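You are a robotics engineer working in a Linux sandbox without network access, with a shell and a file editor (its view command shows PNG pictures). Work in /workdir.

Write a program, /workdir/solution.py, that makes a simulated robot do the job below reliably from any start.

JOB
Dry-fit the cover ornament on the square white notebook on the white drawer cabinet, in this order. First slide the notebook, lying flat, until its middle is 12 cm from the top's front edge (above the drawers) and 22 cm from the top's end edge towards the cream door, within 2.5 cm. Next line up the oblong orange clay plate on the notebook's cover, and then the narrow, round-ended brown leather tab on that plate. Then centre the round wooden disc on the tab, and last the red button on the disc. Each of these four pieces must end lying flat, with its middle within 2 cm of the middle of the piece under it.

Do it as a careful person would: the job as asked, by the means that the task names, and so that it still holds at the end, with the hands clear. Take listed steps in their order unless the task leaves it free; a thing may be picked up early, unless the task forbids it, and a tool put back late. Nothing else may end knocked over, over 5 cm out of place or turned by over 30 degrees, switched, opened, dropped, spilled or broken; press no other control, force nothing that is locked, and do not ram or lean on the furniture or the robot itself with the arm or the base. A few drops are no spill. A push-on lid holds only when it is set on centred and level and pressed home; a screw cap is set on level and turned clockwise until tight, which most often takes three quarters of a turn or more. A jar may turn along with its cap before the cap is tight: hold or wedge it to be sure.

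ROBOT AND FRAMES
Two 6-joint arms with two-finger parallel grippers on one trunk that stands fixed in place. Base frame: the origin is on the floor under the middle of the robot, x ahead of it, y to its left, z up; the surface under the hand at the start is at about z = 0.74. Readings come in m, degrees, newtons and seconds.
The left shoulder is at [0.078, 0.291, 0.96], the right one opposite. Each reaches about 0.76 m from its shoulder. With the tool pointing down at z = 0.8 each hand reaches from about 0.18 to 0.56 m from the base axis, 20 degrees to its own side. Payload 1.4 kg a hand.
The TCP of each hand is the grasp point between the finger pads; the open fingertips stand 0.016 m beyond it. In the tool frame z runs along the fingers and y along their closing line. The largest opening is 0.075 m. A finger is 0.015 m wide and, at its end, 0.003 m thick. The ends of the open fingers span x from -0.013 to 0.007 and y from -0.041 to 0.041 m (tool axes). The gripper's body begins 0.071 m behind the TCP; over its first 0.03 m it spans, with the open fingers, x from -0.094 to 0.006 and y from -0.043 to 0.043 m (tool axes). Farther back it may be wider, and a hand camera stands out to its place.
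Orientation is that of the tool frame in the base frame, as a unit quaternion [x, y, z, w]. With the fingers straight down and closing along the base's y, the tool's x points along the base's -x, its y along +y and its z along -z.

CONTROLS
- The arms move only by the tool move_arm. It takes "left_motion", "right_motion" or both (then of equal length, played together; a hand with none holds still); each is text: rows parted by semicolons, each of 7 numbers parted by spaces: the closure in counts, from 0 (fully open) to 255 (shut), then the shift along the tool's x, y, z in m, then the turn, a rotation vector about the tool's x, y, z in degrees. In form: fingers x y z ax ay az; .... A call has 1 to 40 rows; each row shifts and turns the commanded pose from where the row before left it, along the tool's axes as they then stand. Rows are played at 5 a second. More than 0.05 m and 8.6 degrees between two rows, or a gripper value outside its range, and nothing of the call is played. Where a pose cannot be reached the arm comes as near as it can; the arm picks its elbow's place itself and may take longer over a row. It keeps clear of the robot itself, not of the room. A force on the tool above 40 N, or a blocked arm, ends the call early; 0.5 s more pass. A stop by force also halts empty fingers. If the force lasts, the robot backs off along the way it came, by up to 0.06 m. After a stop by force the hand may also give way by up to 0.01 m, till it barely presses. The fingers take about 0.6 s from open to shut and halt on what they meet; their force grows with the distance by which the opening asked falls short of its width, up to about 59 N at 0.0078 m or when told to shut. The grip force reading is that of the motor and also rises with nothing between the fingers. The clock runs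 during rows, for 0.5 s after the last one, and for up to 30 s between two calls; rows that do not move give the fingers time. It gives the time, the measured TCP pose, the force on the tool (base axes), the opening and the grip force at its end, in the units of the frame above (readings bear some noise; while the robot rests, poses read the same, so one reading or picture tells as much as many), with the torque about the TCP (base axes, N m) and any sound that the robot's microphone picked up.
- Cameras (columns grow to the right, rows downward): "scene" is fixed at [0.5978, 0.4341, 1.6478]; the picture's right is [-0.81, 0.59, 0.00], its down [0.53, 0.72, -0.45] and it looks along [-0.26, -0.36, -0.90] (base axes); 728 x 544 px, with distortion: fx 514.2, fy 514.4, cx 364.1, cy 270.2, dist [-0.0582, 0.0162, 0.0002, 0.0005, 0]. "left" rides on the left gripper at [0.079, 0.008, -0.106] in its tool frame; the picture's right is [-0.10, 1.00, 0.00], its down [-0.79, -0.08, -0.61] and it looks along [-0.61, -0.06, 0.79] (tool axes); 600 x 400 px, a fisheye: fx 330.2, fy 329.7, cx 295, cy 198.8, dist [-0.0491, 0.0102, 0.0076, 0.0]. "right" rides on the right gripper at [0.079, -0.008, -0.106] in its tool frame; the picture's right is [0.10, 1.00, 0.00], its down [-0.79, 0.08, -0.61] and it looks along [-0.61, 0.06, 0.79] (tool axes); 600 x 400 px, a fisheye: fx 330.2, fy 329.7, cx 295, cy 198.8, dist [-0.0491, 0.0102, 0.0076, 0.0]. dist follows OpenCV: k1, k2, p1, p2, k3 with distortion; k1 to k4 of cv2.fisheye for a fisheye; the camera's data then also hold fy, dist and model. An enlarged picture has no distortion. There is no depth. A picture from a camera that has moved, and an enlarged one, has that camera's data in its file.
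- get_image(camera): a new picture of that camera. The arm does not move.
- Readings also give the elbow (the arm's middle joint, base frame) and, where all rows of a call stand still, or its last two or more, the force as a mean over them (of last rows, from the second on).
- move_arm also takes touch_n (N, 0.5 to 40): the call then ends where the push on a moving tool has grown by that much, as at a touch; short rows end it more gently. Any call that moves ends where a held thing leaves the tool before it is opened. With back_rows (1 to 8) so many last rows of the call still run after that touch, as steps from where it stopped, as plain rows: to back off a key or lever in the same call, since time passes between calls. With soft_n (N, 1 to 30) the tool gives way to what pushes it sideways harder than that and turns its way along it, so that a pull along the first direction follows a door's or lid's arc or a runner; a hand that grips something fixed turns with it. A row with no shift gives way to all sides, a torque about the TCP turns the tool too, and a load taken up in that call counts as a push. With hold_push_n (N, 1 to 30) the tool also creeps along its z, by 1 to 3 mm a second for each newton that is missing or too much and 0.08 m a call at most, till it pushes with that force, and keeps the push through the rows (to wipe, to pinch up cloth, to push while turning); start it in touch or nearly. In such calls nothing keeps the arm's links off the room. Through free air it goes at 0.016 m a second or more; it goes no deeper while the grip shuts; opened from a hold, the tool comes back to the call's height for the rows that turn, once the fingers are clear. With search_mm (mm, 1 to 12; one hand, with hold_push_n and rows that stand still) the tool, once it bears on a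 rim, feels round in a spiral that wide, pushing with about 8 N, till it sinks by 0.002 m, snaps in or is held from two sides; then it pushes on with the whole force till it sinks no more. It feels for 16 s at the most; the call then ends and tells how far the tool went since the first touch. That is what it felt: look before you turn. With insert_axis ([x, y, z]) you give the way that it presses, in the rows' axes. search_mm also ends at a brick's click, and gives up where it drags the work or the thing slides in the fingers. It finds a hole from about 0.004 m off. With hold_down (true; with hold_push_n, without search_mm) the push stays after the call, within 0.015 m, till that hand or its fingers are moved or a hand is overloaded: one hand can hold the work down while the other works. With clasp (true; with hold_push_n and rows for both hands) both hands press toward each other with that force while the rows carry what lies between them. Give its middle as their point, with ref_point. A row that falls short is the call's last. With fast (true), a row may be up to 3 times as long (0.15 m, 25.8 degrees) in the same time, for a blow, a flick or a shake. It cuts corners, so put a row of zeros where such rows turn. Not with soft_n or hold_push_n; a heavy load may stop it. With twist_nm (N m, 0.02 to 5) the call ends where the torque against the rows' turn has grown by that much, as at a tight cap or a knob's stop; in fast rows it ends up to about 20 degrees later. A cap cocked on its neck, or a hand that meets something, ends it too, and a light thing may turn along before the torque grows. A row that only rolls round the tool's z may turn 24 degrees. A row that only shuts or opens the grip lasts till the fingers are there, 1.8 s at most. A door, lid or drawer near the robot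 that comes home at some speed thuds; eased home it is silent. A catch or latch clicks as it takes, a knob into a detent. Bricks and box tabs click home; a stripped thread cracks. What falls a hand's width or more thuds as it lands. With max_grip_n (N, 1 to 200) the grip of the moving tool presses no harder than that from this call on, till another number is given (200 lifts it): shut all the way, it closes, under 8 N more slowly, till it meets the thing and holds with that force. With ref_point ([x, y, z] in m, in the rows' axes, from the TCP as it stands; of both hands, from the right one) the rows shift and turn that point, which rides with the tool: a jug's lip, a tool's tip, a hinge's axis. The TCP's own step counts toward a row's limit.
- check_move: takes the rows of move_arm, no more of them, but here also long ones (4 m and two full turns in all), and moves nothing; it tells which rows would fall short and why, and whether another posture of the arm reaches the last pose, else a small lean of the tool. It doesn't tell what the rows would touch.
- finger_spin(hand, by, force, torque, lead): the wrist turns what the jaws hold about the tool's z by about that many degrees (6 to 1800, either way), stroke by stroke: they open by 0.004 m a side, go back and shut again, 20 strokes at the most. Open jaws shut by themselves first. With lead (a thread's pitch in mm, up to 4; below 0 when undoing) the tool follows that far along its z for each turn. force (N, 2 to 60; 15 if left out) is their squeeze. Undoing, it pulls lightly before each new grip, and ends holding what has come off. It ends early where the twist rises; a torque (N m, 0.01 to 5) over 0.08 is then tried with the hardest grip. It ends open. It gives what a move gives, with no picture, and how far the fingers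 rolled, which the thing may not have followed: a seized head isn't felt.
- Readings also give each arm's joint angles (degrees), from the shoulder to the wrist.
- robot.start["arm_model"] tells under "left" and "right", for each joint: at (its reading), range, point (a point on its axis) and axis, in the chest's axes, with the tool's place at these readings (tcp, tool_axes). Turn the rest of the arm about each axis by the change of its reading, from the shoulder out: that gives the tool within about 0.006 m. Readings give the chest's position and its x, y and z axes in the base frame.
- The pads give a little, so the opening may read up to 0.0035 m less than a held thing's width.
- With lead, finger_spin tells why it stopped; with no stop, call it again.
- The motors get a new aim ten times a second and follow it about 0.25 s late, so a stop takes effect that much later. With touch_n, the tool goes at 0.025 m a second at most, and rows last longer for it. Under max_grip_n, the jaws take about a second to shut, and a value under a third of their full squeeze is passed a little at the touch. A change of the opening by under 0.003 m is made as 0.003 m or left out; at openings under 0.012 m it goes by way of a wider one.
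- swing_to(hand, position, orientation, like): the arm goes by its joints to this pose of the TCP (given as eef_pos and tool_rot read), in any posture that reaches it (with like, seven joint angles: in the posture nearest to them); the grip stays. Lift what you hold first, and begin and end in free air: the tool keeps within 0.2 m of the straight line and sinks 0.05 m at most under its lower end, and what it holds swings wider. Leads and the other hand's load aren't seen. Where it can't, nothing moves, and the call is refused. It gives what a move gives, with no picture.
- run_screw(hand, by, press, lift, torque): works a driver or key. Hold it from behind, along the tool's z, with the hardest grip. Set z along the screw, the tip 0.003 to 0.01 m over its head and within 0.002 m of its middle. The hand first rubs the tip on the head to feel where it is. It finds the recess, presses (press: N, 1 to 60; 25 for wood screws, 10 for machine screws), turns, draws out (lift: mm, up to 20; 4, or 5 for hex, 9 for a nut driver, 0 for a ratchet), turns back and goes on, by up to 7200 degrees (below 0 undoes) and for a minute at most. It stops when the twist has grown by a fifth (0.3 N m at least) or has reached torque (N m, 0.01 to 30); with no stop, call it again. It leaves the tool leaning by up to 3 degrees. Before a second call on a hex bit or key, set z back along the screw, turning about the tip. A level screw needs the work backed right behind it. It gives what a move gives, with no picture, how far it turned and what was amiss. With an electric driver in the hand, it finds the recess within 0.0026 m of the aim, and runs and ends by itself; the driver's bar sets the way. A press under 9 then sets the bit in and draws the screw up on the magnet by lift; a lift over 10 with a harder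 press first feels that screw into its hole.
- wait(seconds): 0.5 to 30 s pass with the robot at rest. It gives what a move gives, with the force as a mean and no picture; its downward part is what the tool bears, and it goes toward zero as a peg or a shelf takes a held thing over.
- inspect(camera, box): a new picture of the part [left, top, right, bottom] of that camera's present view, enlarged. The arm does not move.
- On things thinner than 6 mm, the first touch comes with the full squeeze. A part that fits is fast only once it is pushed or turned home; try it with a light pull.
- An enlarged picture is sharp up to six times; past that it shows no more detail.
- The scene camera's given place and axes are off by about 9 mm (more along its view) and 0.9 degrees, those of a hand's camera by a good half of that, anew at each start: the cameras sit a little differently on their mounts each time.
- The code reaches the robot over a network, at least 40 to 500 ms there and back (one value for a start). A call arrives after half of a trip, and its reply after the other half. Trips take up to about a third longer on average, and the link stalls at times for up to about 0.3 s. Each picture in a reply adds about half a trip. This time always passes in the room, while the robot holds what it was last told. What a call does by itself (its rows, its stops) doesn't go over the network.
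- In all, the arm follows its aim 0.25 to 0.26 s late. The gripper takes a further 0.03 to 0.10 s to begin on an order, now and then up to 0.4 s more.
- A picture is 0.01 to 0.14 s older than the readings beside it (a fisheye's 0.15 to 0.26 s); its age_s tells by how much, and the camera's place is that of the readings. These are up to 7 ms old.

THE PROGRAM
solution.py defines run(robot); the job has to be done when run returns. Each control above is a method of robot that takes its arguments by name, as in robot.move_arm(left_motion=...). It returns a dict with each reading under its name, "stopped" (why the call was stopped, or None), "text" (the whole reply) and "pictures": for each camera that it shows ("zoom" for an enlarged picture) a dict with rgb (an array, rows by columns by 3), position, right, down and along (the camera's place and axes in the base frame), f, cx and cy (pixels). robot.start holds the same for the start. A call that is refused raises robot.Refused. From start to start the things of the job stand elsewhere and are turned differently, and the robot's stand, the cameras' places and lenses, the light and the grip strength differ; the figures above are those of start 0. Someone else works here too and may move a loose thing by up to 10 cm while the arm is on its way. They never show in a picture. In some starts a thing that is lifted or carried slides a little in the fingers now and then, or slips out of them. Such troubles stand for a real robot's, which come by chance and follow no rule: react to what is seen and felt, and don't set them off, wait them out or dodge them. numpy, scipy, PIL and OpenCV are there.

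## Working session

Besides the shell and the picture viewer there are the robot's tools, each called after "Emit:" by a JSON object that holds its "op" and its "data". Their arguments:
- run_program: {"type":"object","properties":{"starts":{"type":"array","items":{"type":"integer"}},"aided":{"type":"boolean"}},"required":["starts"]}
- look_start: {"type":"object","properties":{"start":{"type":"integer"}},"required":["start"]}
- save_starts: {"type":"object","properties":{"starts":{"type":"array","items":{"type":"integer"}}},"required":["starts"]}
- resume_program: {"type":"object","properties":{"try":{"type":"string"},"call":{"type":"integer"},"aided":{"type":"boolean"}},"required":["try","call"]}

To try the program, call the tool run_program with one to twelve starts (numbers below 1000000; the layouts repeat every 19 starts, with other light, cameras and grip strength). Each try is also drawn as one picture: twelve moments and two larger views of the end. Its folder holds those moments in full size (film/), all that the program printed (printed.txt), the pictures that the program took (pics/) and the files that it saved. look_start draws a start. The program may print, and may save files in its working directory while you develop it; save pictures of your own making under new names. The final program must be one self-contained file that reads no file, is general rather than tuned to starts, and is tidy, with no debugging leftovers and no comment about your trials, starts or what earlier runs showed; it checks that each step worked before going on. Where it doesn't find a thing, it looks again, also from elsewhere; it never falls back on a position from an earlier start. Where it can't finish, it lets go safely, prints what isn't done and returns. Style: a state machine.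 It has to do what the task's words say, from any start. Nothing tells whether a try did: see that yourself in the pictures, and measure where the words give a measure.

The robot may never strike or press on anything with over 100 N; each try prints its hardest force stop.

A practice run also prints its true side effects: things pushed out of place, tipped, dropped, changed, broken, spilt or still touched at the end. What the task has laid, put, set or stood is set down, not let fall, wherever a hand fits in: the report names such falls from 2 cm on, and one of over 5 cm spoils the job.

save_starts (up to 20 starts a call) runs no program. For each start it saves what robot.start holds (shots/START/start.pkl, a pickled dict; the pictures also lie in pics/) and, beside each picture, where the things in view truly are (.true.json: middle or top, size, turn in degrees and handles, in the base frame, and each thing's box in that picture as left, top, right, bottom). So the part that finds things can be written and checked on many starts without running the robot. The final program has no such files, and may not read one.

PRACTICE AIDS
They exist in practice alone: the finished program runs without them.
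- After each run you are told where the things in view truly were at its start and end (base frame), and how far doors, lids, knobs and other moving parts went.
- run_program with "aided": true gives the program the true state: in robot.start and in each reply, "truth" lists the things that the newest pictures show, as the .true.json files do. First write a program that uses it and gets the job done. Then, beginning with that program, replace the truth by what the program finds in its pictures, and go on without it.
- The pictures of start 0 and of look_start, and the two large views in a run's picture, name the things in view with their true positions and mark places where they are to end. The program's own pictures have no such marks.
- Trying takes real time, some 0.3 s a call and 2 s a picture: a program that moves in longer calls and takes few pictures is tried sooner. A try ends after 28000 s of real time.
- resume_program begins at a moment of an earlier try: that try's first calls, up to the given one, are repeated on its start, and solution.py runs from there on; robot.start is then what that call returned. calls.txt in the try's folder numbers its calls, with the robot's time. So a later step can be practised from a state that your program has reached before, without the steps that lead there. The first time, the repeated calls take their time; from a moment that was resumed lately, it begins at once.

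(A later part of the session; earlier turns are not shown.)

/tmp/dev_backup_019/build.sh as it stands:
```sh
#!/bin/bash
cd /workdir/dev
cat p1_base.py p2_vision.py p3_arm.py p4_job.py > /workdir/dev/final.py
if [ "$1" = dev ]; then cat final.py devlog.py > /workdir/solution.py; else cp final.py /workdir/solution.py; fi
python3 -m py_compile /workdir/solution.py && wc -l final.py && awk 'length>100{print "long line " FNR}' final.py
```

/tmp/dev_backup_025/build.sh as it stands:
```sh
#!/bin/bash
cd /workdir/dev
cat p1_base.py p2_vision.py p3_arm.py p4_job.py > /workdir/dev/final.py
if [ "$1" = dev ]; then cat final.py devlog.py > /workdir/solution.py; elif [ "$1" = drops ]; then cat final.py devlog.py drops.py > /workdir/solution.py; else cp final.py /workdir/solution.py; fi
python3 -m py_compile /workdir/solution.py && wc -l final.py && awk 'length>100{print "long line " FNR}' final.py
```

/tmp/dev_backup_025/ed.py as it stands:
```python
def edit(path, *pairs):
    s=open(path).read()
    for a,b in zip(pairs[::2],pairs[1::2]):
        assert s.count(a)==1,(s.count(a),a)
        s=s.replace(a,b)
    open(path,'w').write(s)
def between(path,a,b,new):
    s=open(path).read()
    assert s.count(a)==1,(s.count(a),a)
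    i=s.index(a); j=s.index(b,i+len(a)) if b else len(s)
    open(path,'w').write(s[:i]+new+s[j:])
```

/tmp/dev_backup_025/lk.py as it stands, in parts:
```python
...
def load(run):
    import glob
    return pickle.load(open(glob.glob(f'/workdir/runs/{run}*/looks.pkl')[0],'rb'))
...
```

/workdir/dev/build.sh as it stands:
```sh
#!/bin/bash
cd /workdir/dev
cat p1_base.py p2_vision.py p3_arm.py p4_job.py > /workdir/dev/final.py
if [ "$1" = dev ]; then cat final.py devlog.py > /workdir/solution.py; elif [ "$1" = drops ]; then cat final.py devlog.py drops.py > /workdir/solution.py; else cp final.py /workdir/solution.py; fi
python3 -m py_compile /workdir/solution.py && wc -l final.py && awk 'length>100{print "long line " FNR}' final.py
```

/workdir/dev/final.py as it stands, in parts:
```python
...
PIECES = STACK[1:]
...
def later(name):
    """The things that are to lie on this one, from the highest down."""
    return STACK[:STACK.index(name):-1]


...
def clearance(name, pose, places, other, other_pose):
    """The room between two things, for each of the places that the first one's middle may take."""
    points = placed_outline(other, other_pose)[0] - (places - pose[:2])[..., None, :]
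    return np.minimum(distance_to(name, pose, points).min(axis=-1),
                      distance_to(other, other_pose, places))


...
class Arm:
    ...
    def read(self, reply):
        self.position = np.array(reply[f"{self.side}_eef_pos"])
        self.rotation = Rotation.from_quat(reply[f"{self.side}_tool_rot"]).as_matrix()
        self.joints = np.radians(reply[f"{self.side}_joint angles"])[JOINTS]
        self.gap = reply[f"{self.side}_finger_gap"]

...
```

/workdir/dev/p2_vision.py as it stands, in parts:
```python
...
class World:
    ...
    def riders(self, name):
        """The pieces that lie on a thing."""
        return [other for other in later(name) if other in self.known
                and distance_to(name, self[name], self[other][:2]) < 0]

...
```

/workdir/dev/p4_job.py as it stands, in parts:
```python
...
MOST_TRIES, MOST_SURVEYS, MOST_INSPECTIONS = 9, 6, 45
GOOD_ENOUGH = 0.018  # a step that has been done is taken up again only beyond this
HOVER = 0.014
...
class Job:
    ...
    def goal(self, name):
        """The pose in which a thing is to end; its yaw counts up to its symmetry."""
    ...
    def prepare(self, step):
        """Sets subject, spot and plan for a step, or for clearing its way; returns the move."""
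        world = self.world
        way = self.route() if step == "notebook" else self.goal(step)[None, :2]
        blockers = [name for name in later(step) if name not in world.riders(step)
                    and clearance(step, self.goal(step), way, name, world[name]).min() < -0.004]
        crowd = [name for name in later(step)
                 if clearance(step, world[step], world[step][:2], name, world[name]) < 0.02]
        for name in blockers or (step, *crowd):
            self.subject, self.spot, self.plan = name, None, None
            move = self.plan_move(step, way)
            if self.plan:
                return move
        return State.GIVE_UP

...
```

Emit:
{"op": "run_program", "data": {"starts": [9,13], "aided": true}}

```text
start 9: the program ran to its end; ended at 1236 s after 722 calls; force stops 0; side effects: none; picture: runs/027_start9/film.png
truly, at the start (base frame, m): notebook middle [0.53, 0.14, 0.75], turned 180.0 degrees; side cabinet top top [0.512, -0.1, 0.74], turned -90.0 degrees; polymer clay slab middle [0.406, -0.055, 0.744], turned 180.0 degrees; stiff leather tab middle [0.354, -0.183, 0.741], turned 180.0 degrees; wooden magnet blank middle [0.439, -0.174, 0.744], turned 127.0 degrees; coat button middle [0.34, 0.223, 0.742], turned 56.0 degrees; typewriter a key middle [0.408, -0.267, 0.772], slid to -0.0 (shut 0.0, open 0.003); typewriter z key middle [0.389, -0.273, 0.766], slid to -0.0 (shut 0.0, open 0.003); typewriter q key middle [0.423, -0.267, 0.778], slid to -0.0 (shut 0.0, open 0.003); typewriter s key middle [0.403, -0.279, 0.772], slid to -0.0 (shut 0.0, open 0.003); typewriter w key middle [0.419, -0.278, 0.778], slid to -0.0 (shut 0.0, open 0.003); typewriter x key middle [0.385, -0.285, 0.766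], slid to -0.0 (shut 0.0, open 0.003); typewriter d key middle [0.398, -0.291, 0.772], slid to -0.0 (shut 0.0, open 0.003); typewriter e key middle [0.414, -0.29, 0.778], slid to -0.0 (shut 0.0, open 0.003); typewriter c key middle [0.38, -0.297, 0.766], slid to -0.0 (shut 0.0, open 0.003); typewriter f key middle [0.393, -0.303, 0.772], slid to -0.0 (shut 0.0, open 0.003)
truly, at the end (base frame, m): notebook middle [0.414, 0.059, 0.75], turned 176.0 degrees; side cabinet top top [0.512, -0.1, 0.74], turned -90.0 degrees; polymer clay slab middle [0.405, 0.061, 0.764], turned 178.0 degrees; stiff leather tab middle [0.404, 0.064, 0.769], turned 178.0 degrees; wooden magnet blank middle [0.409, 0.06, 0.774], turned 178.0 degrees; coat button middle [0.409, 0.06, 0.781], turned -25.0 degrees; typewriter m key middle [0.361, -0.345, 0.766], slid to -0.0 (shut 0.0, open 0.003); typewriter k key middle [0.374, -0.35, 0.772], slid to -0.0 (shut 0.0, open 0.003); typewriter n key middle [0.365, -0.333, 0.766], slid to -0.0 (shut 0.0, open 0.003); typewriter l key middle [0.369, -0.362, 0.772], slid to -0.0 (shut 0.0, open 0.003); typewriter j key middle [0.379, -0.338, 0.772], slid to -0.0 (shut 0.0, open 0.003); typewriter b key middle [0.37, -0.321, 0.766], slid to -0.0 (shut 0.0, open 0.003); typewriter o key middle [0.385, -0.361, 0.778], slid to -0.0 (shut 0.0, open 0.003); typewriter i key middle [0.39, -0.35, 0.778], slid to -0.0 (shut 0.0, open 0.003); typewriter h key middle [0.384, -0.326, 0.772], slid to -0.0 (shut 0.0, open 0.003); typewriter p key middle [0.38, -0.373, 0.778], slid to -0.0 (shut 0.0, open 0.003)
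truly, parts that move: typewriter a key slides from 0 (shut) to 3 (open) mm: -0 at the start, -0 to -0 on the way, -0 at the end; typewriter z key slides from 0 (shut) to 3 (open) mm: -0 at the start, -0 to -0 on the way, -0 at the end; typewriter q key slides from 0 (shut) to 3 (open) mm: -0 at the start, -0 to -0 on the way, -0 at the end; typewriter s key slides from 0 (shut) to 3 (open) mm: -0 at the start, -0 to -0 on the way, -0 at the end; typewriter w key slides from 0 (shut) to 3 (open) mm: -0 at the start, -0 to -0 on the way, -0 at the end; typewriter x key slides from 0 (shut) to 3 (open) mm: -0 at the start, -0 to -0 on the way, -0 at the end; typewriter d key slides from 0 (shut) to 3 (open) mm: -0 at the start, -0 to -0 on the way, -0 at the end; typewriter e key slides from 0 (shut) to 3 (open) mm: -0 at the start, -0 to -0 on the way, -0 at the end
drop tab [ -0. -85.]
drop disc [  1. -22.]
drop button [-19.  26.]
drop button [-31.  89.]
drop button [-0. 85.]
drop button [ 1. 43.]
drop button [-44.   2.]
Done: the notebook is in its place, with plate, tab, disc and button stacked on it.
sur sli:not sli:not app:pla app:pla pla app:tab sli:tab sli:tab app:tab pla app:dis app:dis pla app:dis pla app:but sli:but app:but app:but app:but app:but sli:but app:but app:but app:but pla fin | calls 722 looks 92

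start 13: the program ran to its end; ended at 1395 s after 747 calls; force stops 0; side effects: none; picture: runs/027_start13/film.png
truly, at the start (base frame, m): notebook middle [0.53, 0.09, 0.75], turned 180.0 degrees; side cabinet top top [0.512, -0.15, 0.74], turned -90.0 degrees; polymer clay slab middle [0.376, -0.145, 0.744], turned 180.0 degrees; stiff leather tab middle [0.514, -0.23, 0.741], turned 180.0 degrees; wooden magnet blank middle [0.545, -0.092, 0.744], turned -49.0 degrees; coat button middle [0.349, 0.164, 0.742], turned 150.0 degrees; typewriter q key middle [0.423, -0.317, 0.778], slid to -0.0 (shut 0.0, open 0.003); typewriter a key middle [0.408, -0.317, 0.772], slid to -0.0 (shut 0.0, open 0.003); typewriter w key middle [0.419, -0.328, 0.778], slid to -0.0 (shut 0.0, open 0.003); typewriter s key middle [0.403, -0.329, 0.772], slid to -0.0 (shut 0.0, open 0.003); typewriter z key middle [0.389, -0.323, 0.766], slid to -0.0 (shut 0.0, open 0.003); typewriter e key middle [0.414, -0.34, 0.778], slid to -0.0 (shut 0.0, open 0.003); typewriter d key middle [0.398, -0.341, 0.772], slid to -0.0 (shut 0.0, open 0.003); typewriter x key middle [0.385, -0.335, 0.766], slid to -0.0 (shut 0.0, open 0.003); typewriter r key middle [0.409, -0.352, 0.778], slid to -0.0 (shut 0.0, open 0.003); typewriter f key middle [0.393, -0.353, 0.772], slid to -0.0 (shut 0.0, open 0.003)
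truly, at the end (base frame, m): notebook middle [0.413, 0.013, 0.75], turned 178.0 degrees; side cabinet top top [0.512, -0.15, 0.74], turned -90.0 degrees; polymer clay slab middle [0.43, 0.007, 0.764], turned -177.0 degrees; stiff leather tab middle [0.426, 0.011, 0.769], turned 179.0 degrees; wooden magnet blank middle [0.428, 0.012, 0.774], turned -86.0 degrees; coat button middle [0.432, 0.016, 0.781], turned -85.0 degrees; typewriter space bar middle [0.363, -0.354, 0.762], slid to -0.0 (shut 0.0, open 0.003); typewriter c key middle [0.38, -0.347, 0.766], slid to -0.0 (shut 0.0, open 0.003); typewriter x key middle [0.385, -0.335, 0.766], slid to -0.0 (shut 0.0, open 0.003); typewriter v key middle [0.375, -0.359, 0.766], slid to -0.0 (shut 0.0, open 0.003); typewriter z key middle [0.389, -0.323, 0.766], slid to -0.0 (shut 0.0, open 0.003); typewriter b key middle [0.37, -0.371, 0.766], slid to -0.0 (shut 0.0, open 0.003); typewriter f key middle [0.393, -0.353, 0.772], slid to -0.0 (shut 0.0, open 0.003); typewriter d key middle [0.398, -0.341, 0.772], slid to -0.0 (shut 0.0, open 0.003); typewriter s key middle [0.403, -0.329, 0.772], slid to -0.0 (shut 0.0, open 0.003); typewriter n key middle [0.365, -0.383, 0.766], slid to -0.0 (shut 0.0, open 0.003)
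truly, parts that move: typewriter q key slides from 0 (shut) to 3 (open) mm: -0 at the start, -0 to -0 on the way, -0 at the end; typewriter a key slides from 0 (shut) to 3 (open) mm: -0 at the start, -0 to -0 on the way, -0 at the end; typewriter w key slides from 0 (shut) to 3 (open) mm: -0 at the start, -0 to -0 on the way, -0 at the end; typewriter s key slides from 0 (shut) to 3 (open) mm: -0 at the start, -0 to -0 on the way, -0 at the end; typewriter z key slides from 0 (shut) to 3 (open) mm: -0 at the start, -0 to -0 on the way, -0 at the end; typewriter e key slides from 0 (shut) to 3 (open) mm: -0 at the start, -0 to -0 on the way, -0 at the end; typewriter d key slides from 0 (shut) to 3 (open) mm: -0 at the start, -0 to -0 on the way, -0 at the end; typewriter x key slides from 0 (shut) to 3 (open) mm: -0 at the start, -0 to -0 on the way, -0 at the end
drop tab [ 95. -31.]
drop disc [  2. -23.]
stopped: stopped in row 13 (right hand): the held thing left the tool; the commanded pose
drop button [-0. 87.]
drop button [-19.  26.]
drop button [ 1. 39.]
drop button [-29.  91.]
stopped: stopped in row 14 (right hand): the held thing left the tool; the commanded pose
drop button [ 2. 28.]
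Done: the notebook is in its place, with plate, tab, disc and button stacked on it.
sur sli:not sli:not app:pla pla app:tab sli:tab app:tab pla app:dis app:dis app:dis pla app:but app:but app:but sli:but app:but sli:but app:but sli:but app:but sli:but app:but app:but pla fin | calls 747 looks 94
```

```bash
cd /workdir/dev; cat > trk.py <<'E'
from lk import *
L=load(sys.argv[1]); prev=None
for i,e in enumerate(L):
    T=e['truth']
    if 'notebook' not in T: continue
    cur={n:(T[n][:2]-T['notebook'][:2])*1000 for n in PIECES if n in T}
    if prev is None or any(np.linalg.norm(cur[n]-prev.get(n,cur[n]))>1.5 for n in cur):
        print(i,e['n'],e['state'],' '.join('%s%s z%.0f t%.0f'%(n[:3],cur[n],(T[n][2]-.74)*1000,T[n][4]) for n in cur)); prev=cur
E
python3 trk.py 027_start13 | tail -32; grep -E 'DROP|LEAN|STOPP|STATE (slide|appr|miss|give|surv)' ../runs/027_start13/dev.txt | cut -c1-170 | tail -24
```

```text
0 4 survey pla[-154. -235.] z0 t0 tab[ -16. -320.] z0 t0 dis[  15. -182.] z0 t0 but[-181.   74.] z0 t0
4 39 check pla[ -87. -194.] z0 t0 tab[  51. -279.] z0 t0 dis[  82. -141.] z0 t0 but[-114.  115.] z0 t0
7 66 check pla[ -38. -154.] z0 t0 tab[ 100. -239.] z0 t0 dis[ 131. -101.] z0 t0 but[-65. 155.] z0 t0
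11 93 carry pla[-38. -75.] z40 t1 tab[ 100. -239.] z0 t0 dis[ 131. -101.] z0 t0 but[-65. 155.] z0 t0
12 97 carry pla[ 2. -3.] z44 t5 tab[ 100. -239.] z0 t0 dis[ 131. -101.] z0 t0 but[-65. 155.] z0 t0
13 101 carry pla[1. 0.] z30 t4 tab[ 100. -239.] z0 t0 dis[ 131. -101.] z0 t0 but[-65. 155.] z0 t0
14 116 check pla[3. 3.] z20 t0 tab[ 100. -239.] z0 t0 dis[ 131. -101.] z0 t0 but[-65. 155.] z0 t0
18 157 check pla[3. 3.] z20 t0 tab[ 88. -52.] z0 t24 dis[  48. -149.] z0 t0 but[-65. 155.] z0 t0
22 189 check pla[3. 3.] z20 t0 tab[120. -48.] z0 t0 dis[  46. -149.] z0 t0 but[-67. 155.] z0 t0
26 218 carry pla[3. 3.] z20 t0 tab[ 14. -70.] z35 t1 dis[  48. -149.] z0 t0 but[-65. 155.] z0 t0
27 222 carry pla[3. 3.] z20 t0 tab[9. 2.] z57 t2 dis[  48. -149.] z0 t0 but[-65. 155.] z0 t0
28 226 carry pla[3. 3.] z20 t0 tab[5. 1.] z41 t2 dis[  48. -149.] z0 t0 but[-65. 155.] z0 t0
29 243 check pla[3. 3.] z20 t0 tab[6. 3.] z28 t0 dis[  48. -149.] z0 t0 but[-65. 155.] z0 t0
35 285 check pla[3. 3.] z20 t0 tab[6. 4.] z28 t0 dis[  8. -32.] z18 t14 but[-65. 155.] z0 t0
40 320 check pla[10.  2.] z20 t0 tab[10.  4.] z28 t0 dis[-48. -57.] z20 t0 but[-65. 155.] z0 t0
45 354 carry pla[10.  2.] z20 t0 tab[10.  4.] z28 t0 dis[ 61. -41.] z47 t1 but[-65. 155.] z0 t0
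46 358 carry pla[10.  2.] z20 t0 tab[10.  4.] z28 t0 dis[15. -5.] z50 t3 but[-65. 155.] z0 t0
47 362 carry pla[10.  2.] z20 t0 tab[10.  4.] z28 t0 dis[12.  4.] z44 t1 but[-65. 155.] z0 t0
51 409 check pla[10.  2.] z20 t0 tab[10.  4.] z28 t0 dis[12.  5.] z30 t0 but[ 0. 85.] z-5 t66
63 474 check pla[10.  2.] z20 t0 tab[10.  3.] z28 t0 dis[12.  5.] z30 t0 but[  0. 108.] z0 t180
66 501 check pla[10.  2.] z20 t0 tab[10.  3.] z28 t0 dis[12.  5.] z30 t0 but[-19.  37.] z19 t160
68 530 check pla[16. -6.] z20 t0 tab[13. -1.] z28 t0 dis[15.  0.] z30 t0 but[-30.  46.] z20 t180
72 569 check pla[16. -6.] z20 t0 tab[13. -1.] z28 t0 dis[15.  0.] z30 t0 but[ 0. 40.] z20 t180
74 592 check pla[16. -6.] z20 t0 tab[13. -1.] z28 t0 dis[15.  1.] z30 t0 but[-19.  57.] z20 t180
77 620 check pla[16. -6.] z20 t0 tab[13. -1.] z28 t0 dis[15.  1.] z30 t0 but[-30.  85.] z-3 t108
81 651 check pla[17. -6.] z20 t0 tab[14. -2.] z28 t0 dis[16.  0.] z30 t0 but[-26. 104.] z0 t0
85 692 check pla[17. -6.] z20 t0 tab[14. -2.] z28 t0 dis[16.  0.] z30 t0 but[-13.  42.] z20 t0
89 718 carry pla[17. -6.] z20 t0 tab[14. -2.] z28 t0 dis[16.  0.] z30 t0 but[5. 4.] z65 t1
90 722 carry pla[17. -6.] z20 t0 tab[14. -2.] z28 t0 dis[16.  0.] z30 t0 but[14.  0.] z56 t1
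91 739 check pla[17. -6.] z20 t0 tab[13. -2.] z28 t0 dis[15. -1.] z30 t0 but[19.  3.] z38 t0
   STOPPED stopped in row 13 (right hand): the held thing left the tool; the commanded pose is now the measured one
STATE approach disc spot None right tilt 5 yaw 45->42 gap 65 off [-0.  0.] true [-48. -57.  20.] tilt 0
STATE approach button spot None left tilt 5 yaw -30->-39 gap 43 off [0. 0.] true [-65. 155.   0.] tilt 0
DROP button [-0.1 87.1]
  LEANING button Lean(support='notebook', downhill=array([0., 1.])) [-0.8 84.8] [405.9  95.9 740. ] 141d true [414.  94. 735.] 167d tilt 66
STATE approach button spot None left tilt 5 yaw -30->-38 gap 43 off [0. 0.] true [ 0. 85. -5.] tilt 66
  LEANING button Lean(support='notebook', downhill=array([0., 1.])) [-1.4 87.8] [405.5  98.1 740. ] 148d true [414.  94. 735.] 167d tilt 66
STATE approach button spot None left tilt 5 yaw -75->-38 gap 43 off [0. 0.] true [ 0. 85. -5.] tilt 66
  LEANING button Lean(support='notebook', downhill=array([0., 1.])) [ 0.7 87.7] [407.1  98.7 740. ] -150d true [414.  94. 735.] 167d tilt 66
STATE slide button spot [409.1 158.7] left tilt 0 yaw 60->60 gap 12 off [ -1.  -30.1] true [ 0. 85. -5.] tilt 66
STATE approach button spot None left tilt 5 yaw -90->-38 gap 43 off [0. 0.] true [  0. 108.   0.] tilt 180
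DROP button [-19.2  26. ]
STATE slide button spot [372.3  64.9] right tilt 5 yaw 50->50 gap 7 off [0. 0.] true [-19.  37.  19.] tilt 160
STATE approach button spot None left tilt 5 yaw -60->-38 gap 43 off [0. 0.] true [-30.  46.  20.] tilt 180
DROP button [ 1. 39.]
STATE slide button spot [390.8  69.4] left tilt 0 yaw -10->-10 gap 7 off [ 0. -0.] true [ 0. 40. 20.] tilt 180
STATE approach button spot None left tilt 5 yaw -75->-38 gap 43 off [0. 0.] true [-19.  57.  20.] tilt 180
DROP button [-28.9  91. ]
  LEANING button Lean(support='notebook', downhill=array([0., 1.])) [-30.9  86. ] [375.  99. 740.] 154d true [384.  95. 737.] -5d tilt 108
STATE slide button spot [377. 159.] left tilt 0 yaw -60->-60 gap 12 off [ -0.7 -21.4] true [-30.  85.  -3.] tilt 108
STATE approach button spot None right tilt 15 yaw 90->41 gap 43 off [-0.  0.] true [-26. 104.   0.] tilt 0
   STOPPED stopped in row 14 (right hand): the held thing left the tool; the commanded pose is now the measured one
DROP button [ 1.6 28.1]
STATE approach button spot None right tilt 5 yaw 90->41 gap 39 off [-2.  0.] true [-13.  42.  20.] tilt 0
```

```bash
cd /workdir/dev; python3 - <<'E'
from ed import *
edit('p4_job.py',
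'''        blockers = [name for name in later(step) if name not in world.riders(step)
                    and clearance(step, self.goal(step), way, name, world[name]).min() < -0.004]
''','''        blockers = [name for name in later(step) if name not in world.riders(step)
                    and clearance(step, self.goal(step), way, name, world[name]).min() < -0.004]
        if step in world.riders("notebook"):  # a stack that has shifted is taken down first
            blockers = world.riders(step)[:1] or blockers
''',
'GOOD_ENOUGH = 0.018','GOOD_ENOUGH = 0.017')
E
./build.sh dev; cat > res.py <<'E'
"""End state of dev runs from the last line of dev.txt is unavailable unaided; this prints the program's side."""
import sys,glob
for a in sys.argv[1:]:
    for d in sorted(glob.glob(f'/workdir/runs/{a}*')):
        print(d.split('/')[-1],open(d+'/printed.txt').read().strip().split('\n')[-1][:200])
E
```

```text
1523 final.py
```

Emit:
{"op": "run_program", "data": {"starts": [22,23,24,25,26,27]}}

```text
start 22: the program ran to its end; ended at 598 s after 292 calls; force stops 0; side effects: none; picture: runs/028_start22/film.png
truly, at the start (base frame, m): notebook middle [0.53, 0.14, 0.75], turned 180.0 degrees; side cabinet top top [0.512, -0.1, 0.74], turned -90.0 degrees; polymer clay slab middle [0.476, -0.181, 0.744], turned 180.0 degrees; stiff leather tab middle [0.381, -0.184, 0.741], turned 180.0 degrees; wooden magnet blank middle [0.546, -0.053, 0.744], turned 137.0 degrees; coat button middle [0.337, 0.235, 0.742], turned 146.0 degrees; typewriter a key middle [0.408, -0.267, 0.772], slid to -0.0 (shut 0.0, open 0.003); typewriter q key middle [0.423, -0.267, 0.778], slid to -0.0 (shut 0.0, open 0.003); typewriter w key middle [0.419, -0.278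, 0.778], slid to -0.0 (shut 0.0, open 0.003); typewriter s key middle [0.403, -0.279, 0.772], slid to -0.0 (shut 0.0, open 0.003); typewriter z key middle [0.389, -0.273, 0.766], slid to -0.0 (shut 0.0, open 0.003); typewriter e key middle [0.414, -0.29, 0.778], slid to -0.0 (shut 0.0, open 0.003); typewriter d key middle [0.398, -0.291, 0.772], slid to -0.0 (shut 0.0, open 0.003); typewriter x key middle [0.385, -0.285, 0.766], slid to -0.0 (shut 0.0, open 0.003); typewriter r key middle [0.409, -0.302, 0.778], slid to -0.0 (shut 0.0, open 0.003); typewriter f key middle [0.393, -0.303, 0.772], slid to -0.0 (shut 0.0, open 0.003)
truly, at the end (base frame, m): notebook middle [0.416, 0.058, 0.75], turned 180.0 degrees; side cabinet top top [0.512, -0.1, 0.74], turned -90.0 degrees; polymer clay slab middle [0.413, 0.058, 0.764], turned 180.0 degrees; stiff leather tab middle [0.412, 0.057, 0.769], turned 180.0 degrees; wooden magnet blank middle [0.413, 0.058, 0.774], turned 138.0 degrees; coat button middle [0.414, 0.056, 0.781], turned 141.0 degrees; typewriter n key middle [0.365, -0.333, 0.766], slid to -0.0 (shut 0.0, open 0.003); typewriter m key middle [0.361, -0.345, 0.766], slid to -0.0 (shut 0.0, open 0.003); typewriter space bar middle [0.363, -0.304, 0.762], slid to -0.0 (shut 0.0, open 0.003); typewriter b key middle [0.37, -0.321, 0.766], slid to -0.0 (shut 0.0, open 0.003); typewriter j key middle [0.379, -0.338, 0.772], slid to -0.0 (shut 0.0, open 0.003); typewriter k key middle [0.374, -0.35, 0.772], slid to -0.0 (shut 0.0, open 0.003); typewriter v key middle [0.375, -0.309, 0.766], slid to -0.0 (shut 0.0, open 0.003); typewriter h key middle [0.384, -0.326, 0.772], slid to -0.0 (shut 0.0, open 0.003); typewriter l key middle [0.369, -0.362, 0.772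], slid to -0.0 (shut 0.0, open 0.003); typewriter g key middle [0.388, -0.314, 0.772], slid to -0.0 (shut 0.0, open 0.003)
truly, parts that move: typewriter a key slides from 0 (shut) to 3 (open) mm: -0 at the start, -0 to -0 on the way, -0 at the end; typewriter q key slides from 0 (shut) to 3 (open) mm: -0 at the start, -0 to -0 on the way, -0 at the end; typewriter w key slides from 0 (shut) to 3 (open) mm: -0 at the start, -0 to -0 on the way, -0 at the end; typewriter s key slides from 0 (shut) to 3 (open) mm: -0 at the start, -0 to -0 on the way, -0 at the end; typewriter z key slides from 0 (shut) to 3 (open) mm: -0 at the start, -0 to -0 on the way, -0 at the end; typewriter e key slides from 0 (shut) to 3 (open) mm: -0 at the start, -0 to -0 on the way, -0 at the end; typewriter d key slides from 0 (shut) to 3 (open) mm: -0 at the start, -0 to -0 on the way, -0 at the end; typewriter x key slides from 0 (shut) to 3 (open) mm: -0 at the start, -0 to -0 on the way, -0 at the end
Done: the notebook is in its place, with plate, tab, disc and button stacked on it.
sur sli:not sli:not app:pla app:pla pla app:tab pla app:dis pla app:but pla fin | calls 292 looks 39

start 23: the program ran to its end; ended at 500 s after 277 calls; force stops 0; side effects: none; picture: runs/028_start23/film.png
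truly, at the start (base frame, m): notebook middle [0.53, 0.14, 0.75], turned 180.0 degrees; side cabinet top top [0.512, -0.1, 0.74], turned -90.0 degrees; polymer clay slab middle [0.475, -0.174, 0.744], turned 180.0 degrees; stiff leather tab middle [0.481, -0.117, 0.741], turned 180.0 degrees; wooden magnet blank middle [0.536, -0.056, 0.744], turned -81.0 degrees; coat button middle [0.35, 0.184, 0.742], turned 4.0 degrees; typewriter a key middle [0.408, -0.267, 0.772], slid to -0.0 (shut 0.0, open 0.003); typewriter q key middle [0.423, -0.267, 0.778], slid to -0.0 (shut 0.0, open 0.003); typewriter z key middle [0.389, -0.273, 0.766], slid to -0.0 (shut 0.0, open 0.003); typewriter s key middle [0.403, -0.279, 0.772], slid to -0.0 (shut 0.0, open 0.003); typewriter w key middle [0.419, -0.278, 0.778], slid to -0.0 (shut 0.0, open 0.003); typewriter x key middle [0.385, -0.285, 0.766], slid to -0.0 (shut 0.0, open 0.003); typewriter d key middle [0.398, -0.291, 0.772], slid to -0.0 (shut 0.0, open 0.003); typewriter e key middle [0.414, -0.29, 0.778], slid to -0.0 (shut 0.0, open 0.003); typewriter c key middle [0.38, -0.297, 0.766], slid to -0.0 (shut 0.0, open 0.003); typewriter f key middle [0.393, -0.303, 0.772], slid to -0.0 (shut 0.0, open 0.003)
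truly, at the end (base frame, m): notebook middle [0.417, 0.057, 0.75], turned 178.0 degrees; side cabinet top top [0.512, -0.1, 0.74], turned -90.0 degrees; polymer clay slab middle [0.412, 0.057, 0.764], turned 178.0 degrees; stiff leather tab middle [0.412, 0.058, 0.769], turned 178.0 degrees; wooden magnet blank middle [0.416, 0.062, 0.774], turned -81.0 degrees; coat button middle [0.417, 0.061, 0.781], turned 0.0 degrees; typewriter m key middle [0.361, -0.345, 0.766], slid to -0.0 (shut 0.0, open 0.003); typewriter n key middle [0.365, -0.333, 0.766], slid to -0.0 (shut 0.0, open 0.003); typewriter k key middle [0.374, -0.35, 0.772], slid to -0.0 (shut 0.0, open 0.003); typewriter l key middle [0.369, -0.362, 0.772], slid to -0.0 (shut 0.0, open 0.003); typewriter j key middle [0.379, -0.338, 0.772], slid to -0.0 (shut 0.0, open 0.003); typewriter b key middle [0.37, -0.321, 0.766], slid to -0.0 (shut 0.0, open 0.003); typewriter space bar middle [0.363, -0.304, 0.762], slid to -0.0 (shut 0.0, open 0.003); typewriter h key middle [0.384, -0.326, 0.772], slid to -0.0 (shut 0.0, open 0.003); typewriter o key middle [0.385, -0.361, 0.778], slid to -0.0 (shut 0.0, open 0.003); typewriter i key middle [0.39, -0.35, 0.778], slid to -0.0 (shut 0.0, open 0.003)
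truly, parts that move: typewriter a key slides from 0 (shut) to 3 (open) mm: -0 at the start, -0 to -0 on the way, -0 at the end; typewriter q key slides from 0 (shut) to 3 (open) mm: -0 at the start, -0 to -0 on the way, -0 at the end; typewriter z key slides from 0 (shut) to 3 (open) mm: -0 at the start, -0 to -0 on the way, -0 at the end; typewriter s key slides from 0 (shut) to 3 (open) mm: -0 at the start, -0 to -0 on the way, -0 at the end; typewriter w key slides from 0 (shut) to 3 (open) mm: -0 at the start, -0 to -0 on the way, -0 at the end; typewriter x key slides from 0 (shut) to 3 (open) mm: -0 at the start, -0 to -0 on the way, -0 at the end; typewriter d key slides from 0 (shut) to 3 (open) mm: -0 at the start, -0 to -0 on the way, -0 at the end; typewriter e key slides from 0 (shut) to 3 (open) mm: -0 at the start, -0 to -0 on the way, -0 at the end
Done: the notebook is in its place, with plate, tab, disc and button stacked on it.
sur sli:not sli:not app:pla pla app:tab pla app:dis pla app:but pla fin | calls 277 looks 37

start 24: the program ran to its end; ended at 569 s after 298 calls; force stops 0; side effects: none; picture: runs/028_start24/film.png
truly, at the start (base frame, m): notebook middle [0.53, 0.14, 0.75], turned 180.0 degrees; side cabinet top top [0.512, -0.1, 0.74], turned -90.0 degrees; polymer clay slab middle [0.434, -0.088, 0.744], turned 180.0 degrees; stiff leather tab middle [0.352, -0.186, 0.741], turned 180.0 degrees; wooden magnet blank middle [0.584, -0.149, 0.744], turned 29.0 degrees; coat button middle [0.452, 0.264, 0.742], turned 41.0 degrees; typewriter z key middle [0.389, -0.273, 0.766], slid to -0.0 (shut 0.0, open 0.003); typewriter a key middle [0.408, -0.267, 0.772], slid to -0.0 (shut 0.0, open 0.003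); typewriter s key middle [0.403, -0.279, 0.772], slid to -0.0 (shut 0.0, open 0.003); typewriter q key middle [0.423, -0.267, 0.778], slid to -0.0 (shut 0.0, open 0.003); typewriter x key middle [0.385, -0.285, 0.766], slid to -0.0 (shut 0.0, open 0.003); typewriter w key middle [0.419, -0.278, 0.778], slid to -0.0 (shut 0.0, open 0.003); typewriter d key middle [0.398, -0.291, 0.772], slid to -0.0 (shut 0.0, open 0.003); typewriter c key middle [0.38, -0.297, 0.766], slid to -0.0 (shut 0.0, open 0.003); typewriter e key middle [0.414, -0.29, 0.778], slid to -0.0 (shut 0.0, open 0.003); typewriter space bar middle [0.363, -0.304, 0.762], slid to -0.0 (shut 0.0, open 0.003)
truly, at the end (base frame, m): notebook middle [0.413, 0.06, 0.75], turned 177.0 degrees; side cabinet top top [0.512, -0.1, 0.74], turned -90.0 degrees; polymer clay slab middle [0.409, 0.061, 0.764], turned 177.0 degrees; stiff leather tab middle [0.407, 0.058, 0.769], turned 178.0 degrees; wooden magnet blank middle [0.406, 0.058, 0.774], turned 30.0 degrees; coat button middle [0.407, 0.056, 0.781], turned 65.0 degrees; typewriter n key middle [0.365, -0.333, 0.766], slid to -0.0 (shut 0.0, open 0.003); typewriter m key middle [0.361, -0.345, 0.766], slid to -0.0 (shut 0.0, open 0.003); typewriter space bar middle [0.363, -0.304, 0.762], slid to -0.0 (shut 0.0, open 0.003); typewriter b key middle [0.37, -0.321, 0.766], slid to -0.0 (shut 0.0, open 0.003); typewriter j key middle [0.379, -0.338, 0.772], slid to -0.0 (shut 0.0, open 0.003); typewriter k key middle [0.374, -0.35, 0.772], slid to -0.0 (shut 0.0, open 0.003); typewriter v key middle [0.375, -0.309, 0.766], slid to -0.0 (shut 0.0, open 0.003); typewriter h key middle [0.384, -0.326, 0.772], slid to -0.0 (shut 0.0, open 0.003); typewriter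 l key middle [0.369, -0.362, 0.772], slid to -0.0 (shut 0.0, open 0.003); typewriter g key middle [0.388, -0.314, 0.772], slid to -0.0 (shut 0.0, open 0.003)
truly, parts that move: typewriter z key slides from 0 (shut) to 3 (open) mm: -0 at the start, -0 to -0 on the way, -0 at the end; typewriter a key slides from 0 (shut) to 3 (open) mm: -0 at the start, -0 to -0 on the way, -0 at the end; typewriter s key slides from 0 (shut) to 3 (open) mm: -0 at the start, -0 to -0 on the way, -0 at the end; typewriter q key slides from 0 (shut) to 3 (open) mm: -0 at the start, -0 to -0 on the way, -0 at the end; typewriter x key slides from 0 (shut) to 3 (open) mm: -0 at the start, -0 to -0 on the way, -0 at the end; typewriter w key slides from 0 (shut) to 3 (open) mm: -0 at the start, -0 to -0 on the way, -0 at the end; typewriter d key slides from 0 (shut) to 3 (open) mm: -0 at the start, -0 to -0 on the way, -0 at the end; typewriter c key slides from 0 (shut) to 3 (open) mm: -0 at the start, -0 to -0 on the way, -0 at the end
Done: the notebook is in its place, with plate, tab, disc and button stacked on it.
sur sli:not sli:not app:pla pla app:tab app:tab pla app:dis pla app:but pla fin | calls 298 looks 41

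start 25: the program ran to its end; ended at 474 s after 280 calls; force stops 0; side effects: none; picture: runs/028_start25/film.png
truly, at the start (base frame, m): notebook middle [0.58, 0.09, 0.75], turned 180.0 degrees; side cabinet top top [0.562, -0.15, 0.74], turned -90.0 degrees; polymer clay slab middle [0.448, -0.111, 0.744], turned 180.0 degrees; stiff leather tab middle [0.498, -0.218, 0.741], turned 180.0 degrees; wooden magnet blank middle [0.597, -0.18, 0.744], turned -102.0 degrees; coat button middle [0.377, 0.142, 0.742], turned 159.0 degrees; typewriter a key middle [0.458, -0.317, 0.772], slid to -0.0 (shut 0.0, open 0.003); typewriter z key middle [0.439, -0.323, 0.766], slid to -0.0 (shut 0.0, open 0.003); typewriter q key middle [0.473, -0.317, 0.778], slid to -0.0 (shut 0.0, open 0.003); typewriter s key middle [0.453, -0.329, 0.772], slid to -0.0 (shut 0.0, open 0.003); typewriter x key middle [0.435, -0.335, 0.766], slid to -0.0 (shut 0.0, open 0.003); typewriter w key middle [0.469, -0.328, 0.778], slid to -0.0 (shut 0.0, open 0.003); typewriter d key middle [0.448, -0.341, 0.772], slid to -0.0 (shut 0.0, open 0.003); typewriter c key middle [0.43, -0.347, 0.766], slid to -0.0 (shut 0.0, open 0.003); typewriter e key middle [0.464, -0.34, 0.778], slid to -0.0 (shut 0.0, open 0.003); typewriter space bar middle [0.413, -0.354, 0.762], slid to -0.0 (shut 0.0, open 0.003)
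truly, at the end (base frame, m): notebook middle [0.462, 0.007, 0.75], turned -178.0 degrees; side cabinet top top [0.562, -0.15, 0.74], turned -90.0 degrees; polymer clay slab middle [0.459, 0.005, 0.764], turned -178.0 degrees; stiff leather tab middle [0.458, 0.005, 0.769], turned -178.0 degrees; wooden magnet blank middle [0.46, 0.006, 0.774], turned -97.0 degrees; coat button middle [0.457, 0.006, 0.781], turned 152.0 degrees; typewriter space bar middle [0.413, -0.354, 0.762], slid to -0.0 (shut 0.0, open 0.003); typewriter n key middle [0.415, -0.383, 0.766], slid to -0.0 (shut 0.0, open 0.003); typewriter b key middle [0.42, -0.371, 0.766], slid to -0.0 (shut 0.0, open 0.003); typewriter m key middle [0.411, -0.395, 0.766], slid to -0.0 (shut 0.0, open 0.003); typewriter v key middle [0.425, -0.359, 0.766], slid to -0.0 (shut 0.0, open 0.003); typewriter c key middle [0.43, -0.347, 0.766], slid to -0.0 (shut 0.0, open 0.003); typewriter x key middle [0.435, -0.335, 0.766], slid to -0.0 (shut 0.0, open 0.003); typewriter j key middle [0.429, -0.388, 0.772], slid to -0.0 (shut 0.0, open 0.003); typewriter h key middle [0.434, -0.376, 0.772], slid to -0.0 (shut 0.0, open 0.003); typewriter k key middle [0.424, -0.4, 0.772], slid to -0.0 (shut 0.0, open 0.003)
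truly, parts that move: typewriter a key slides from 0 (shut) to 3 (open) mm: -0 at the start, -0 to -0 on the way, -0 at the end; typewriter z key slides from 0 (shut) to 3 (open) mm: -0 at the start, -0 to -0 on the way, -0 at the end; typewriter q key slides from 0 (shut) to 3 (open) mm: -0 at the start, -0 to -0 on the way, -0 at the end; typewriter s key slides from 0 (shut) to 3 (open) mm: -0 at the start, -0 to -0 on the way, -0 at the end; typewriter x key slides from 0 (shut) to 3 (open) mm: -0 at the start, -0 to -0 on the way, -0 at the end; typewriter w key slides from 0 (shut) to 3 (open) mm: -0 at the start, -0 to -0 on the way, -0 at the end; typewriter d key slides from 0 (shut) to 3 (open) mm: -0 at the start, -0 to -0 on the way, -0 at the end; typewriter c key slides from 0 (shut) to 3 (open) mm: -0 at the start, -0 to -0 on the way, -0 at the end
Done: the notebook is in its place, with plate, tab, disc and button stacked on it.
sur sli:not sli:not app:pla pla app:tab pla app:dis pla app:but pla fin | calls 280 looks 37

start 26: the program ran to its end; ended at 495 s after 267 calls; force stops 0; side effects: none; picture: runs/028_start26/film.png
truly, at the start (base frame, m): notebook middle [0.484, 0.071, 0.75], turned 90.0 degrees; side cabinet top top [0.512, -0.15, 0.74], turned -90.0 degrees; polymer clay slab middle [0.373, -0.117, 0.744], turned 180.0 degrees; stiff leather tab middle [0.361, -0.248, 0.741], turned 180.0 degrees; wooden magnet blank middle [0.476, -0.214, 0.744], turned 62.0 degrees; coat button middle [0.343, 0.171, 0.742], turned -163.0 degrees; note card middle [0.454, -0.391, 0.819], turned -112.0 degrees; typewriter w key middle [0.419, -0.328, 0.778], slid to -0.0 (shut 0.0, open 0.003); typewriter e key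 middle [0.414, -0.34, 0.778], slid to -0.0 (shut 0.0, open 0.003); typewriter q key middle [0.423, -0.317, 0.778], slid to -0.0 (shut 0.0, open 0.003); typewriter r key middle [0.409, -0.352, 0.778], slid to -0.0 (shut 0.0, open 0.003); typewriter s key middle [0.403, -0.329, 0.772], slid to -0.0 (shut 0.0, open 0.003); typewriter a key middle [0.408, -0.317, 0.772], slid to -0.0 (shut 0.0, open 0.003); typewriter d key middle [0.398, -0.341, 0.772], slid to -0.0 (shut 0.0, open 0.003); typewriter t key middle [0.404, -0.364, 0.778], slid to -0.0 (shut 0.0, open 0.003); typewriter f key middle [0.393, -0.353, 0.772], slid to -0.0 (shut 0.0, open 0.003)
truly, at the end (base frame, m): notebook middle [0.413, 0.004, 0.75], turned 90.0 degrees; side cabinet top top [0.512, -0.15, 0.74], turned -90.0 degrees; polymer clay slab middle [0.411, 0.004, 0.764], turned -180.0 degrees; stiff leather tab middle [0.413, 0.003, 0.769], turned -178.0 degrees; wooden magnet blank middle [0.415, 0.005, 0.774], turned 73.0 degrees; coat button middle [0.414, 0.006, 0.781], turned -173.0 degrees; typewriter space bar middle [0.363, -0.354, 0.762], slid to -0.0 (shut 0.0, open 0.003); typewriter c key middle [0.38, -0.347, 0.766], slid to -0.0 (shut 0.0, open 0.003); typewriter v key middle [0.375, -0.359, 0.766], slid to -0.0 (shut 0.0, open 0.003); typewriter x key middle [0.385, -0.335, 0.766], slid to -0.0 (shut 0.0, open 0.003); typewriter b key middle [0.37, -0.371, 0.766], slid to -0.0 (shut 0.0, open 0.003); typewriter z key middle [0.389, -0.323, 0.766], slid to -0.0 (shut 0.0, open 0.003); typewriter f key middle [0.393, -0.353, 0.772], slid to -0.0 (shut 0.0, open 0.003); typewriter g key middle [0.388, -0.364, 0.772], slid to -0.0 (shut 0.0, open 0.003); typewriter n key middle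 [0.365, -0.383, 0.766], slid to -0.0 (shut 0.0, open 0.003); typewriter d key middle [0.398, -0.341, 0.772], slid to -0.0 (shut 0.0, open 0.003)
truly, parts that move: typewriter w key slides from 0 (shut) to 3 (open) mm: -0 at the start, -0 to -0 on the way, -0 at the end; typewriter e key slides from 0 (shut) to 3 (open) mm: -0 at the start, -0 to -0 on the way, -0 at the end; typewriter q key slides from 0 (shut) to 3 (open) mm: -0 at the start, -0 to -0 on the way, -0 at the end; typewriter r key slides from 0 (shut) to 3 (open) mm: -0 at the start, -0 to -0 on the way, -0 at the end; typewriter s key slides from 0 (shut) to 3 (open) mm: -0 at the start, -0 to -0 on the way, -0 at the end; typewriter a key slides from 0 (shut) to 3 (open) mm: -0 at the start, -0 to -0 on the way, -0 at the end; typewriter d key slides from 0 (shut) to 3 (open) mm: -0 at the start, -0 to -0 on the way, -0 at the end; typewriter t key slides from 0 (shut) to 3 (open) mm: -0 at the start, -0 to -0 on the way, -0 at the end
Done: the notebook is in its place, with plate, tab, disc and button stacked on it.
sur sli:not sli:not app:pla pla app:tab pla app:dis pla app:but pla fin | calls 267 looks 36

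start 27: the program ran to its end; ended at 460 s after 269 calls; force stops 0; side effects: none; picture: runs/028_start27/film.png
truly, at the start (base frame, m): notebook middle [0.53, 0.09, 0.75], turned 180.0 degrees; side cabinet top top [0.512, -0.15, 0.74], turned -90.0 degrees; polymer clay slab middle [0.403, -0.151, 0.744], turned 180.0 degrees; stiff leather tab middle [0.448, -0.209, 0.741], turned 180.0 degrees; wooden magnet blank middle [0.556, -0.04, 0.744], turned 159.0 degrees; coat button middle [0.406, 0.212, 0.742], turned 71.0 degrees; typewriter q key middle [0.423, -0.317, 0.778], slid to -0.0 (shut 0.0, open 0.003); typewriter a key middle [0.408, -0.317, 0.772], slid to -0.0 (shut 0.0, open 0.003); typewriter z key middle [0.389, -0.323, 0.766], slid to -0.0 (shut 0.0, open 0.003); typewriter w key middle [0.419, -0.328, 0.778], slid to -0.0 (shut 0.0, open 0.003); typewriter s key middle [0.403, -0.329, 0.772], slid to -0.0 (shut 0.0, open 0.003); typewriter e key middle [0.414, -0.34, 0.778], slid to -0.0 (shut 0.0, open 0.003); typewriter x key middle [0.385, -0.335, 0.766], slid to -0.0 (shut 0.0, open 0.003); typewriter d key middle [0.398, -0.341, 0.772], slid to -0.0 (shut 0.0, open 0.003); typewriter r key middle [0.409, -0.352, 0.778], slid to -0.0 (shut 0.0, open 0.003); typewriter c key middle [0.38, -0.347, 0.766], slid to -0.0 (shut 0.0, open 0.003)
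truly, at the end (base frame, m): notebook middle [0.415, 0.011, 0.75], turned 177.0 degrees; side cabinet top top [0.512, -0.15, 0.74], turned -90.0 degrees; polymer clay slab middle [0.414, 0.013, 0.764], turned 177.0 degrees; stiff leather tab middle [0.414, 0.014, 0.769], turned 180.0 degrees; wooden magnet blank middle [0.418, 0.018, 0.774], turned 171.0 degrees; coat button middle [0.417, 0.016, 0.781], turned 78.0 degrees; typewriter space bar middle [0.363, -0.354, 0.762], slid to -0.0 (shut 0.0, open 0.003); typewriter c key middle [0.38, -0.347, 0.766], slid to -0.0 (shut 0.0, open 0.003); typewriter v key middle [0.375, -0.359, 0.766], slid to -0.0 (shut 0.0, open 0.003); typewriter x key middle [0.385, -0.335, 0.766], slid to -0.0 (shut 0.0, open 0.003); typewriter b key middle [0.37, -0.371, 0.766], slid to -0.0 (shut 0.0, open 0.003); typewriter z key middle [0.389, -0.323, 0.766], slid to -0.0 (shut 0.0, open 0.003); typewriter f key middle [0.393, -0.353, 0.772], slid to -0.0 (shut 0.0, open 0.003); typewriter g key middle [0.388, -0.364, 0.772], slid to -0.0 (shut 0.0, open 0.003); typewriter d key middle [0.398, -0.341, 0.772], slid to -0.0 (shut 0.0, open 0.003); typewriter n key middle [0.365, -0.383, 0.766], slid to -0.0 (shut 0.0, open 0.003)
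truly, parts that move: typewriter q key slides from 0 (shut) to 3 (open) mm: -0 at the start, -0 to -0 on the way, -0 at the end; typewriter a key slides from 0 (shut) to 3 (open) mm: -0 at the start, -0 to -0 on the way, -0 at the end; typewriter z key slides from 0 (shut) to 3 (open) mm: -0 at the start, -0 to -0 on the way, -0 at the end; typewriter w key slides from 0 (shut) to 3 (open) mm: -0 at the start, -0 to -0 on the way, -0 at the end; typewriter s key slides from 0 (shut) to 3 (open) mm: -0 at the start, -0 to -0 on the way, -0 at the end; typewriter e key slides from 0 (shut) to 3 (open) mm: -0 at the start, -0 to -0 on the way, -0 at the end; typewriter x key slides from 0 (shut) to 3 (open) mm: -0 at the start, -0 to -0 on the way, -0 at the end; typewriter d key slides from 0 (shut) to 3 (open) mm: -0 at the start, -0 to -0 on the way, -0 at the end
Done: the notebook is in its place, with plate, tab, disc and button stacked on it.
sur sli:not sli:not app:pla pla app:tab pla app:dis pla app:but pla fin | calls 269 looks 36
```

View /workdir/runs/028_start26/film.png

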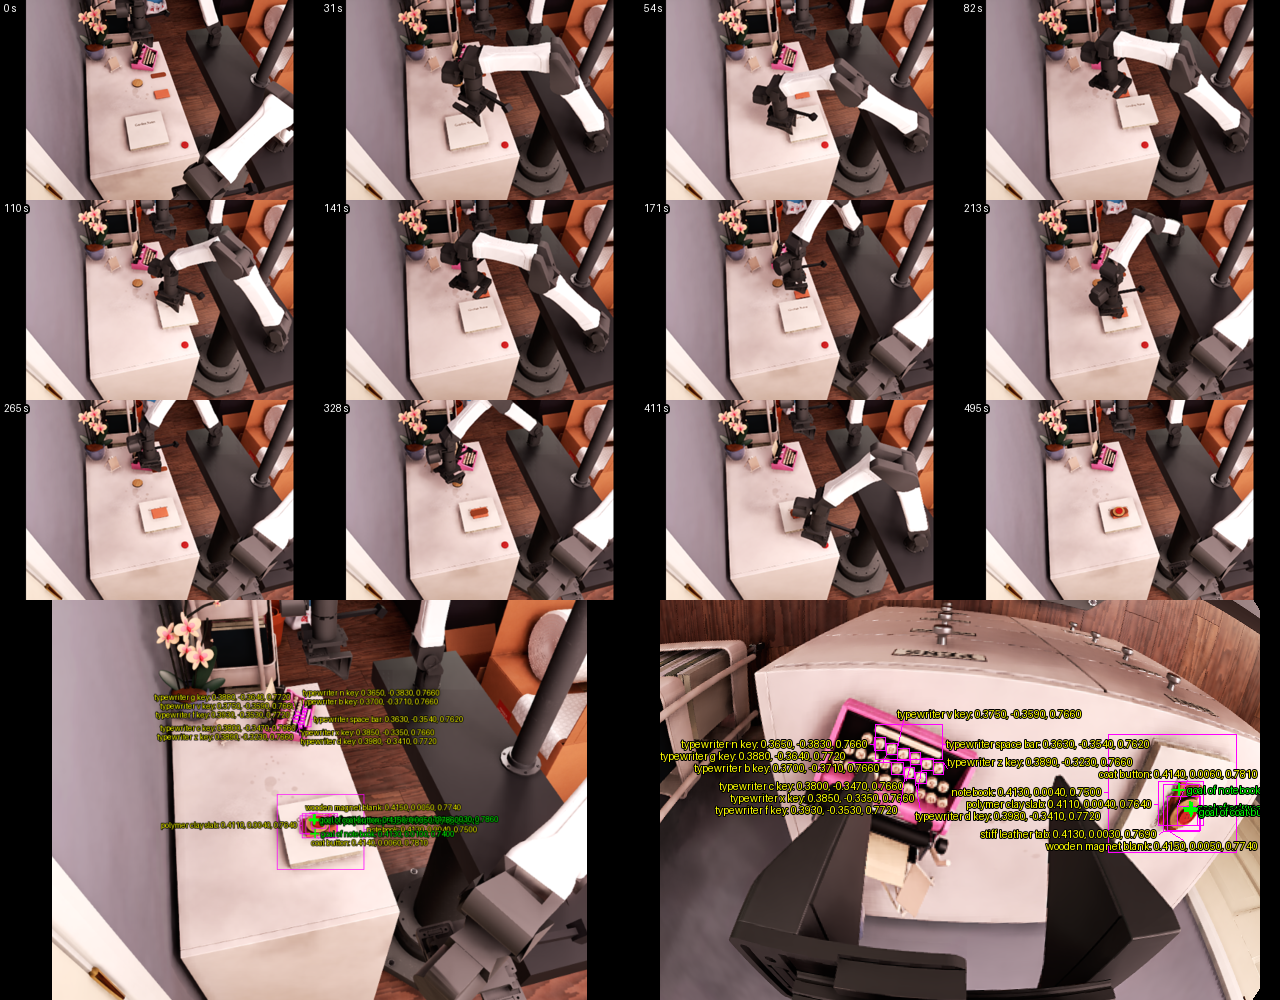

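```bash
cd /workdir/dev; grep -E 'LEAN|STOPP|STATE (miss|give)' ../runs/028*/dev.txt | cut -c1-200; grep -A12 -m1 'STATE approach plate' ../runs/028_start22/dev.txt | cut -c1-170 | grep -E 'STATE|LOOK'; grep -A14 -m1 'STATE approach tab' ../runs/028_start24/dev.txt | cut -c1-170| grep -E 'STATE|LOOK'
```

```text
STATE approach plate spot None right tilt 10 yaw 1->0 gap 63 off [-0.  0.] 
  LOOK 11 call 86 right 0.7s not28[417,62,0d] pla49*[533,-208,1d] dis46[548,-48] | drop [] missed [] off [ 2.7 -1.4 -4.4] [-3.7  4.8  2.2] 
STATE choose plate spot None right tilt 10 yaw 1->0 gap 63 off [-0.  0.] 
STATE inspect plate spot None right tilt 5 yaw 1->0 gap 63 off [-0.  0.] 
  LOOK 12 call 91 right 0.2s not44[418,62,0d] pla70[531,-208,1d] dis60[548,-48] | drop [] missed [] off [ 2.6  2.4 -3.5] [-3.   5.   2.3] 
STATE approach tab spot None right tilt 15 yaw -0->-2 gap 46 off [0. 0.] 
  LOOK 19 call 136 right 0.5s not54[413,55,-3d] pla67[410,57,-2d] tab54*[413,-192,2d] dis27[583,-153] | drop [] missed [] off [ 1.4 -8.  -0.8] [ 2.   2.2 -0.6] 
STATE choose tab spot None right tilt 15 yaw -0->-2 gap 46 off [0. 0.] 
STATE inspect tab spot None right tilt 15 yaw 2->-2 gap 46 off [-0.  0.] 
  LOOK 20 call 141 right 0.3s not75[413,55,-3d] pla69[411,57,-2d] tab54[412,-191,1d] dis59[583,-154] but16[453,262] | drop [] missed [] off [ 0.2 -6.6 -1.6] [ 2.1  2.3 -1
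STATE choose tab spot None right tilt 15 yaw 2->-2 gap 46 off [-0.  0.] 
STATE approach tab spot None right tilt 15 yaw 1->-2 gap 46 off [-0.  0.] 
```

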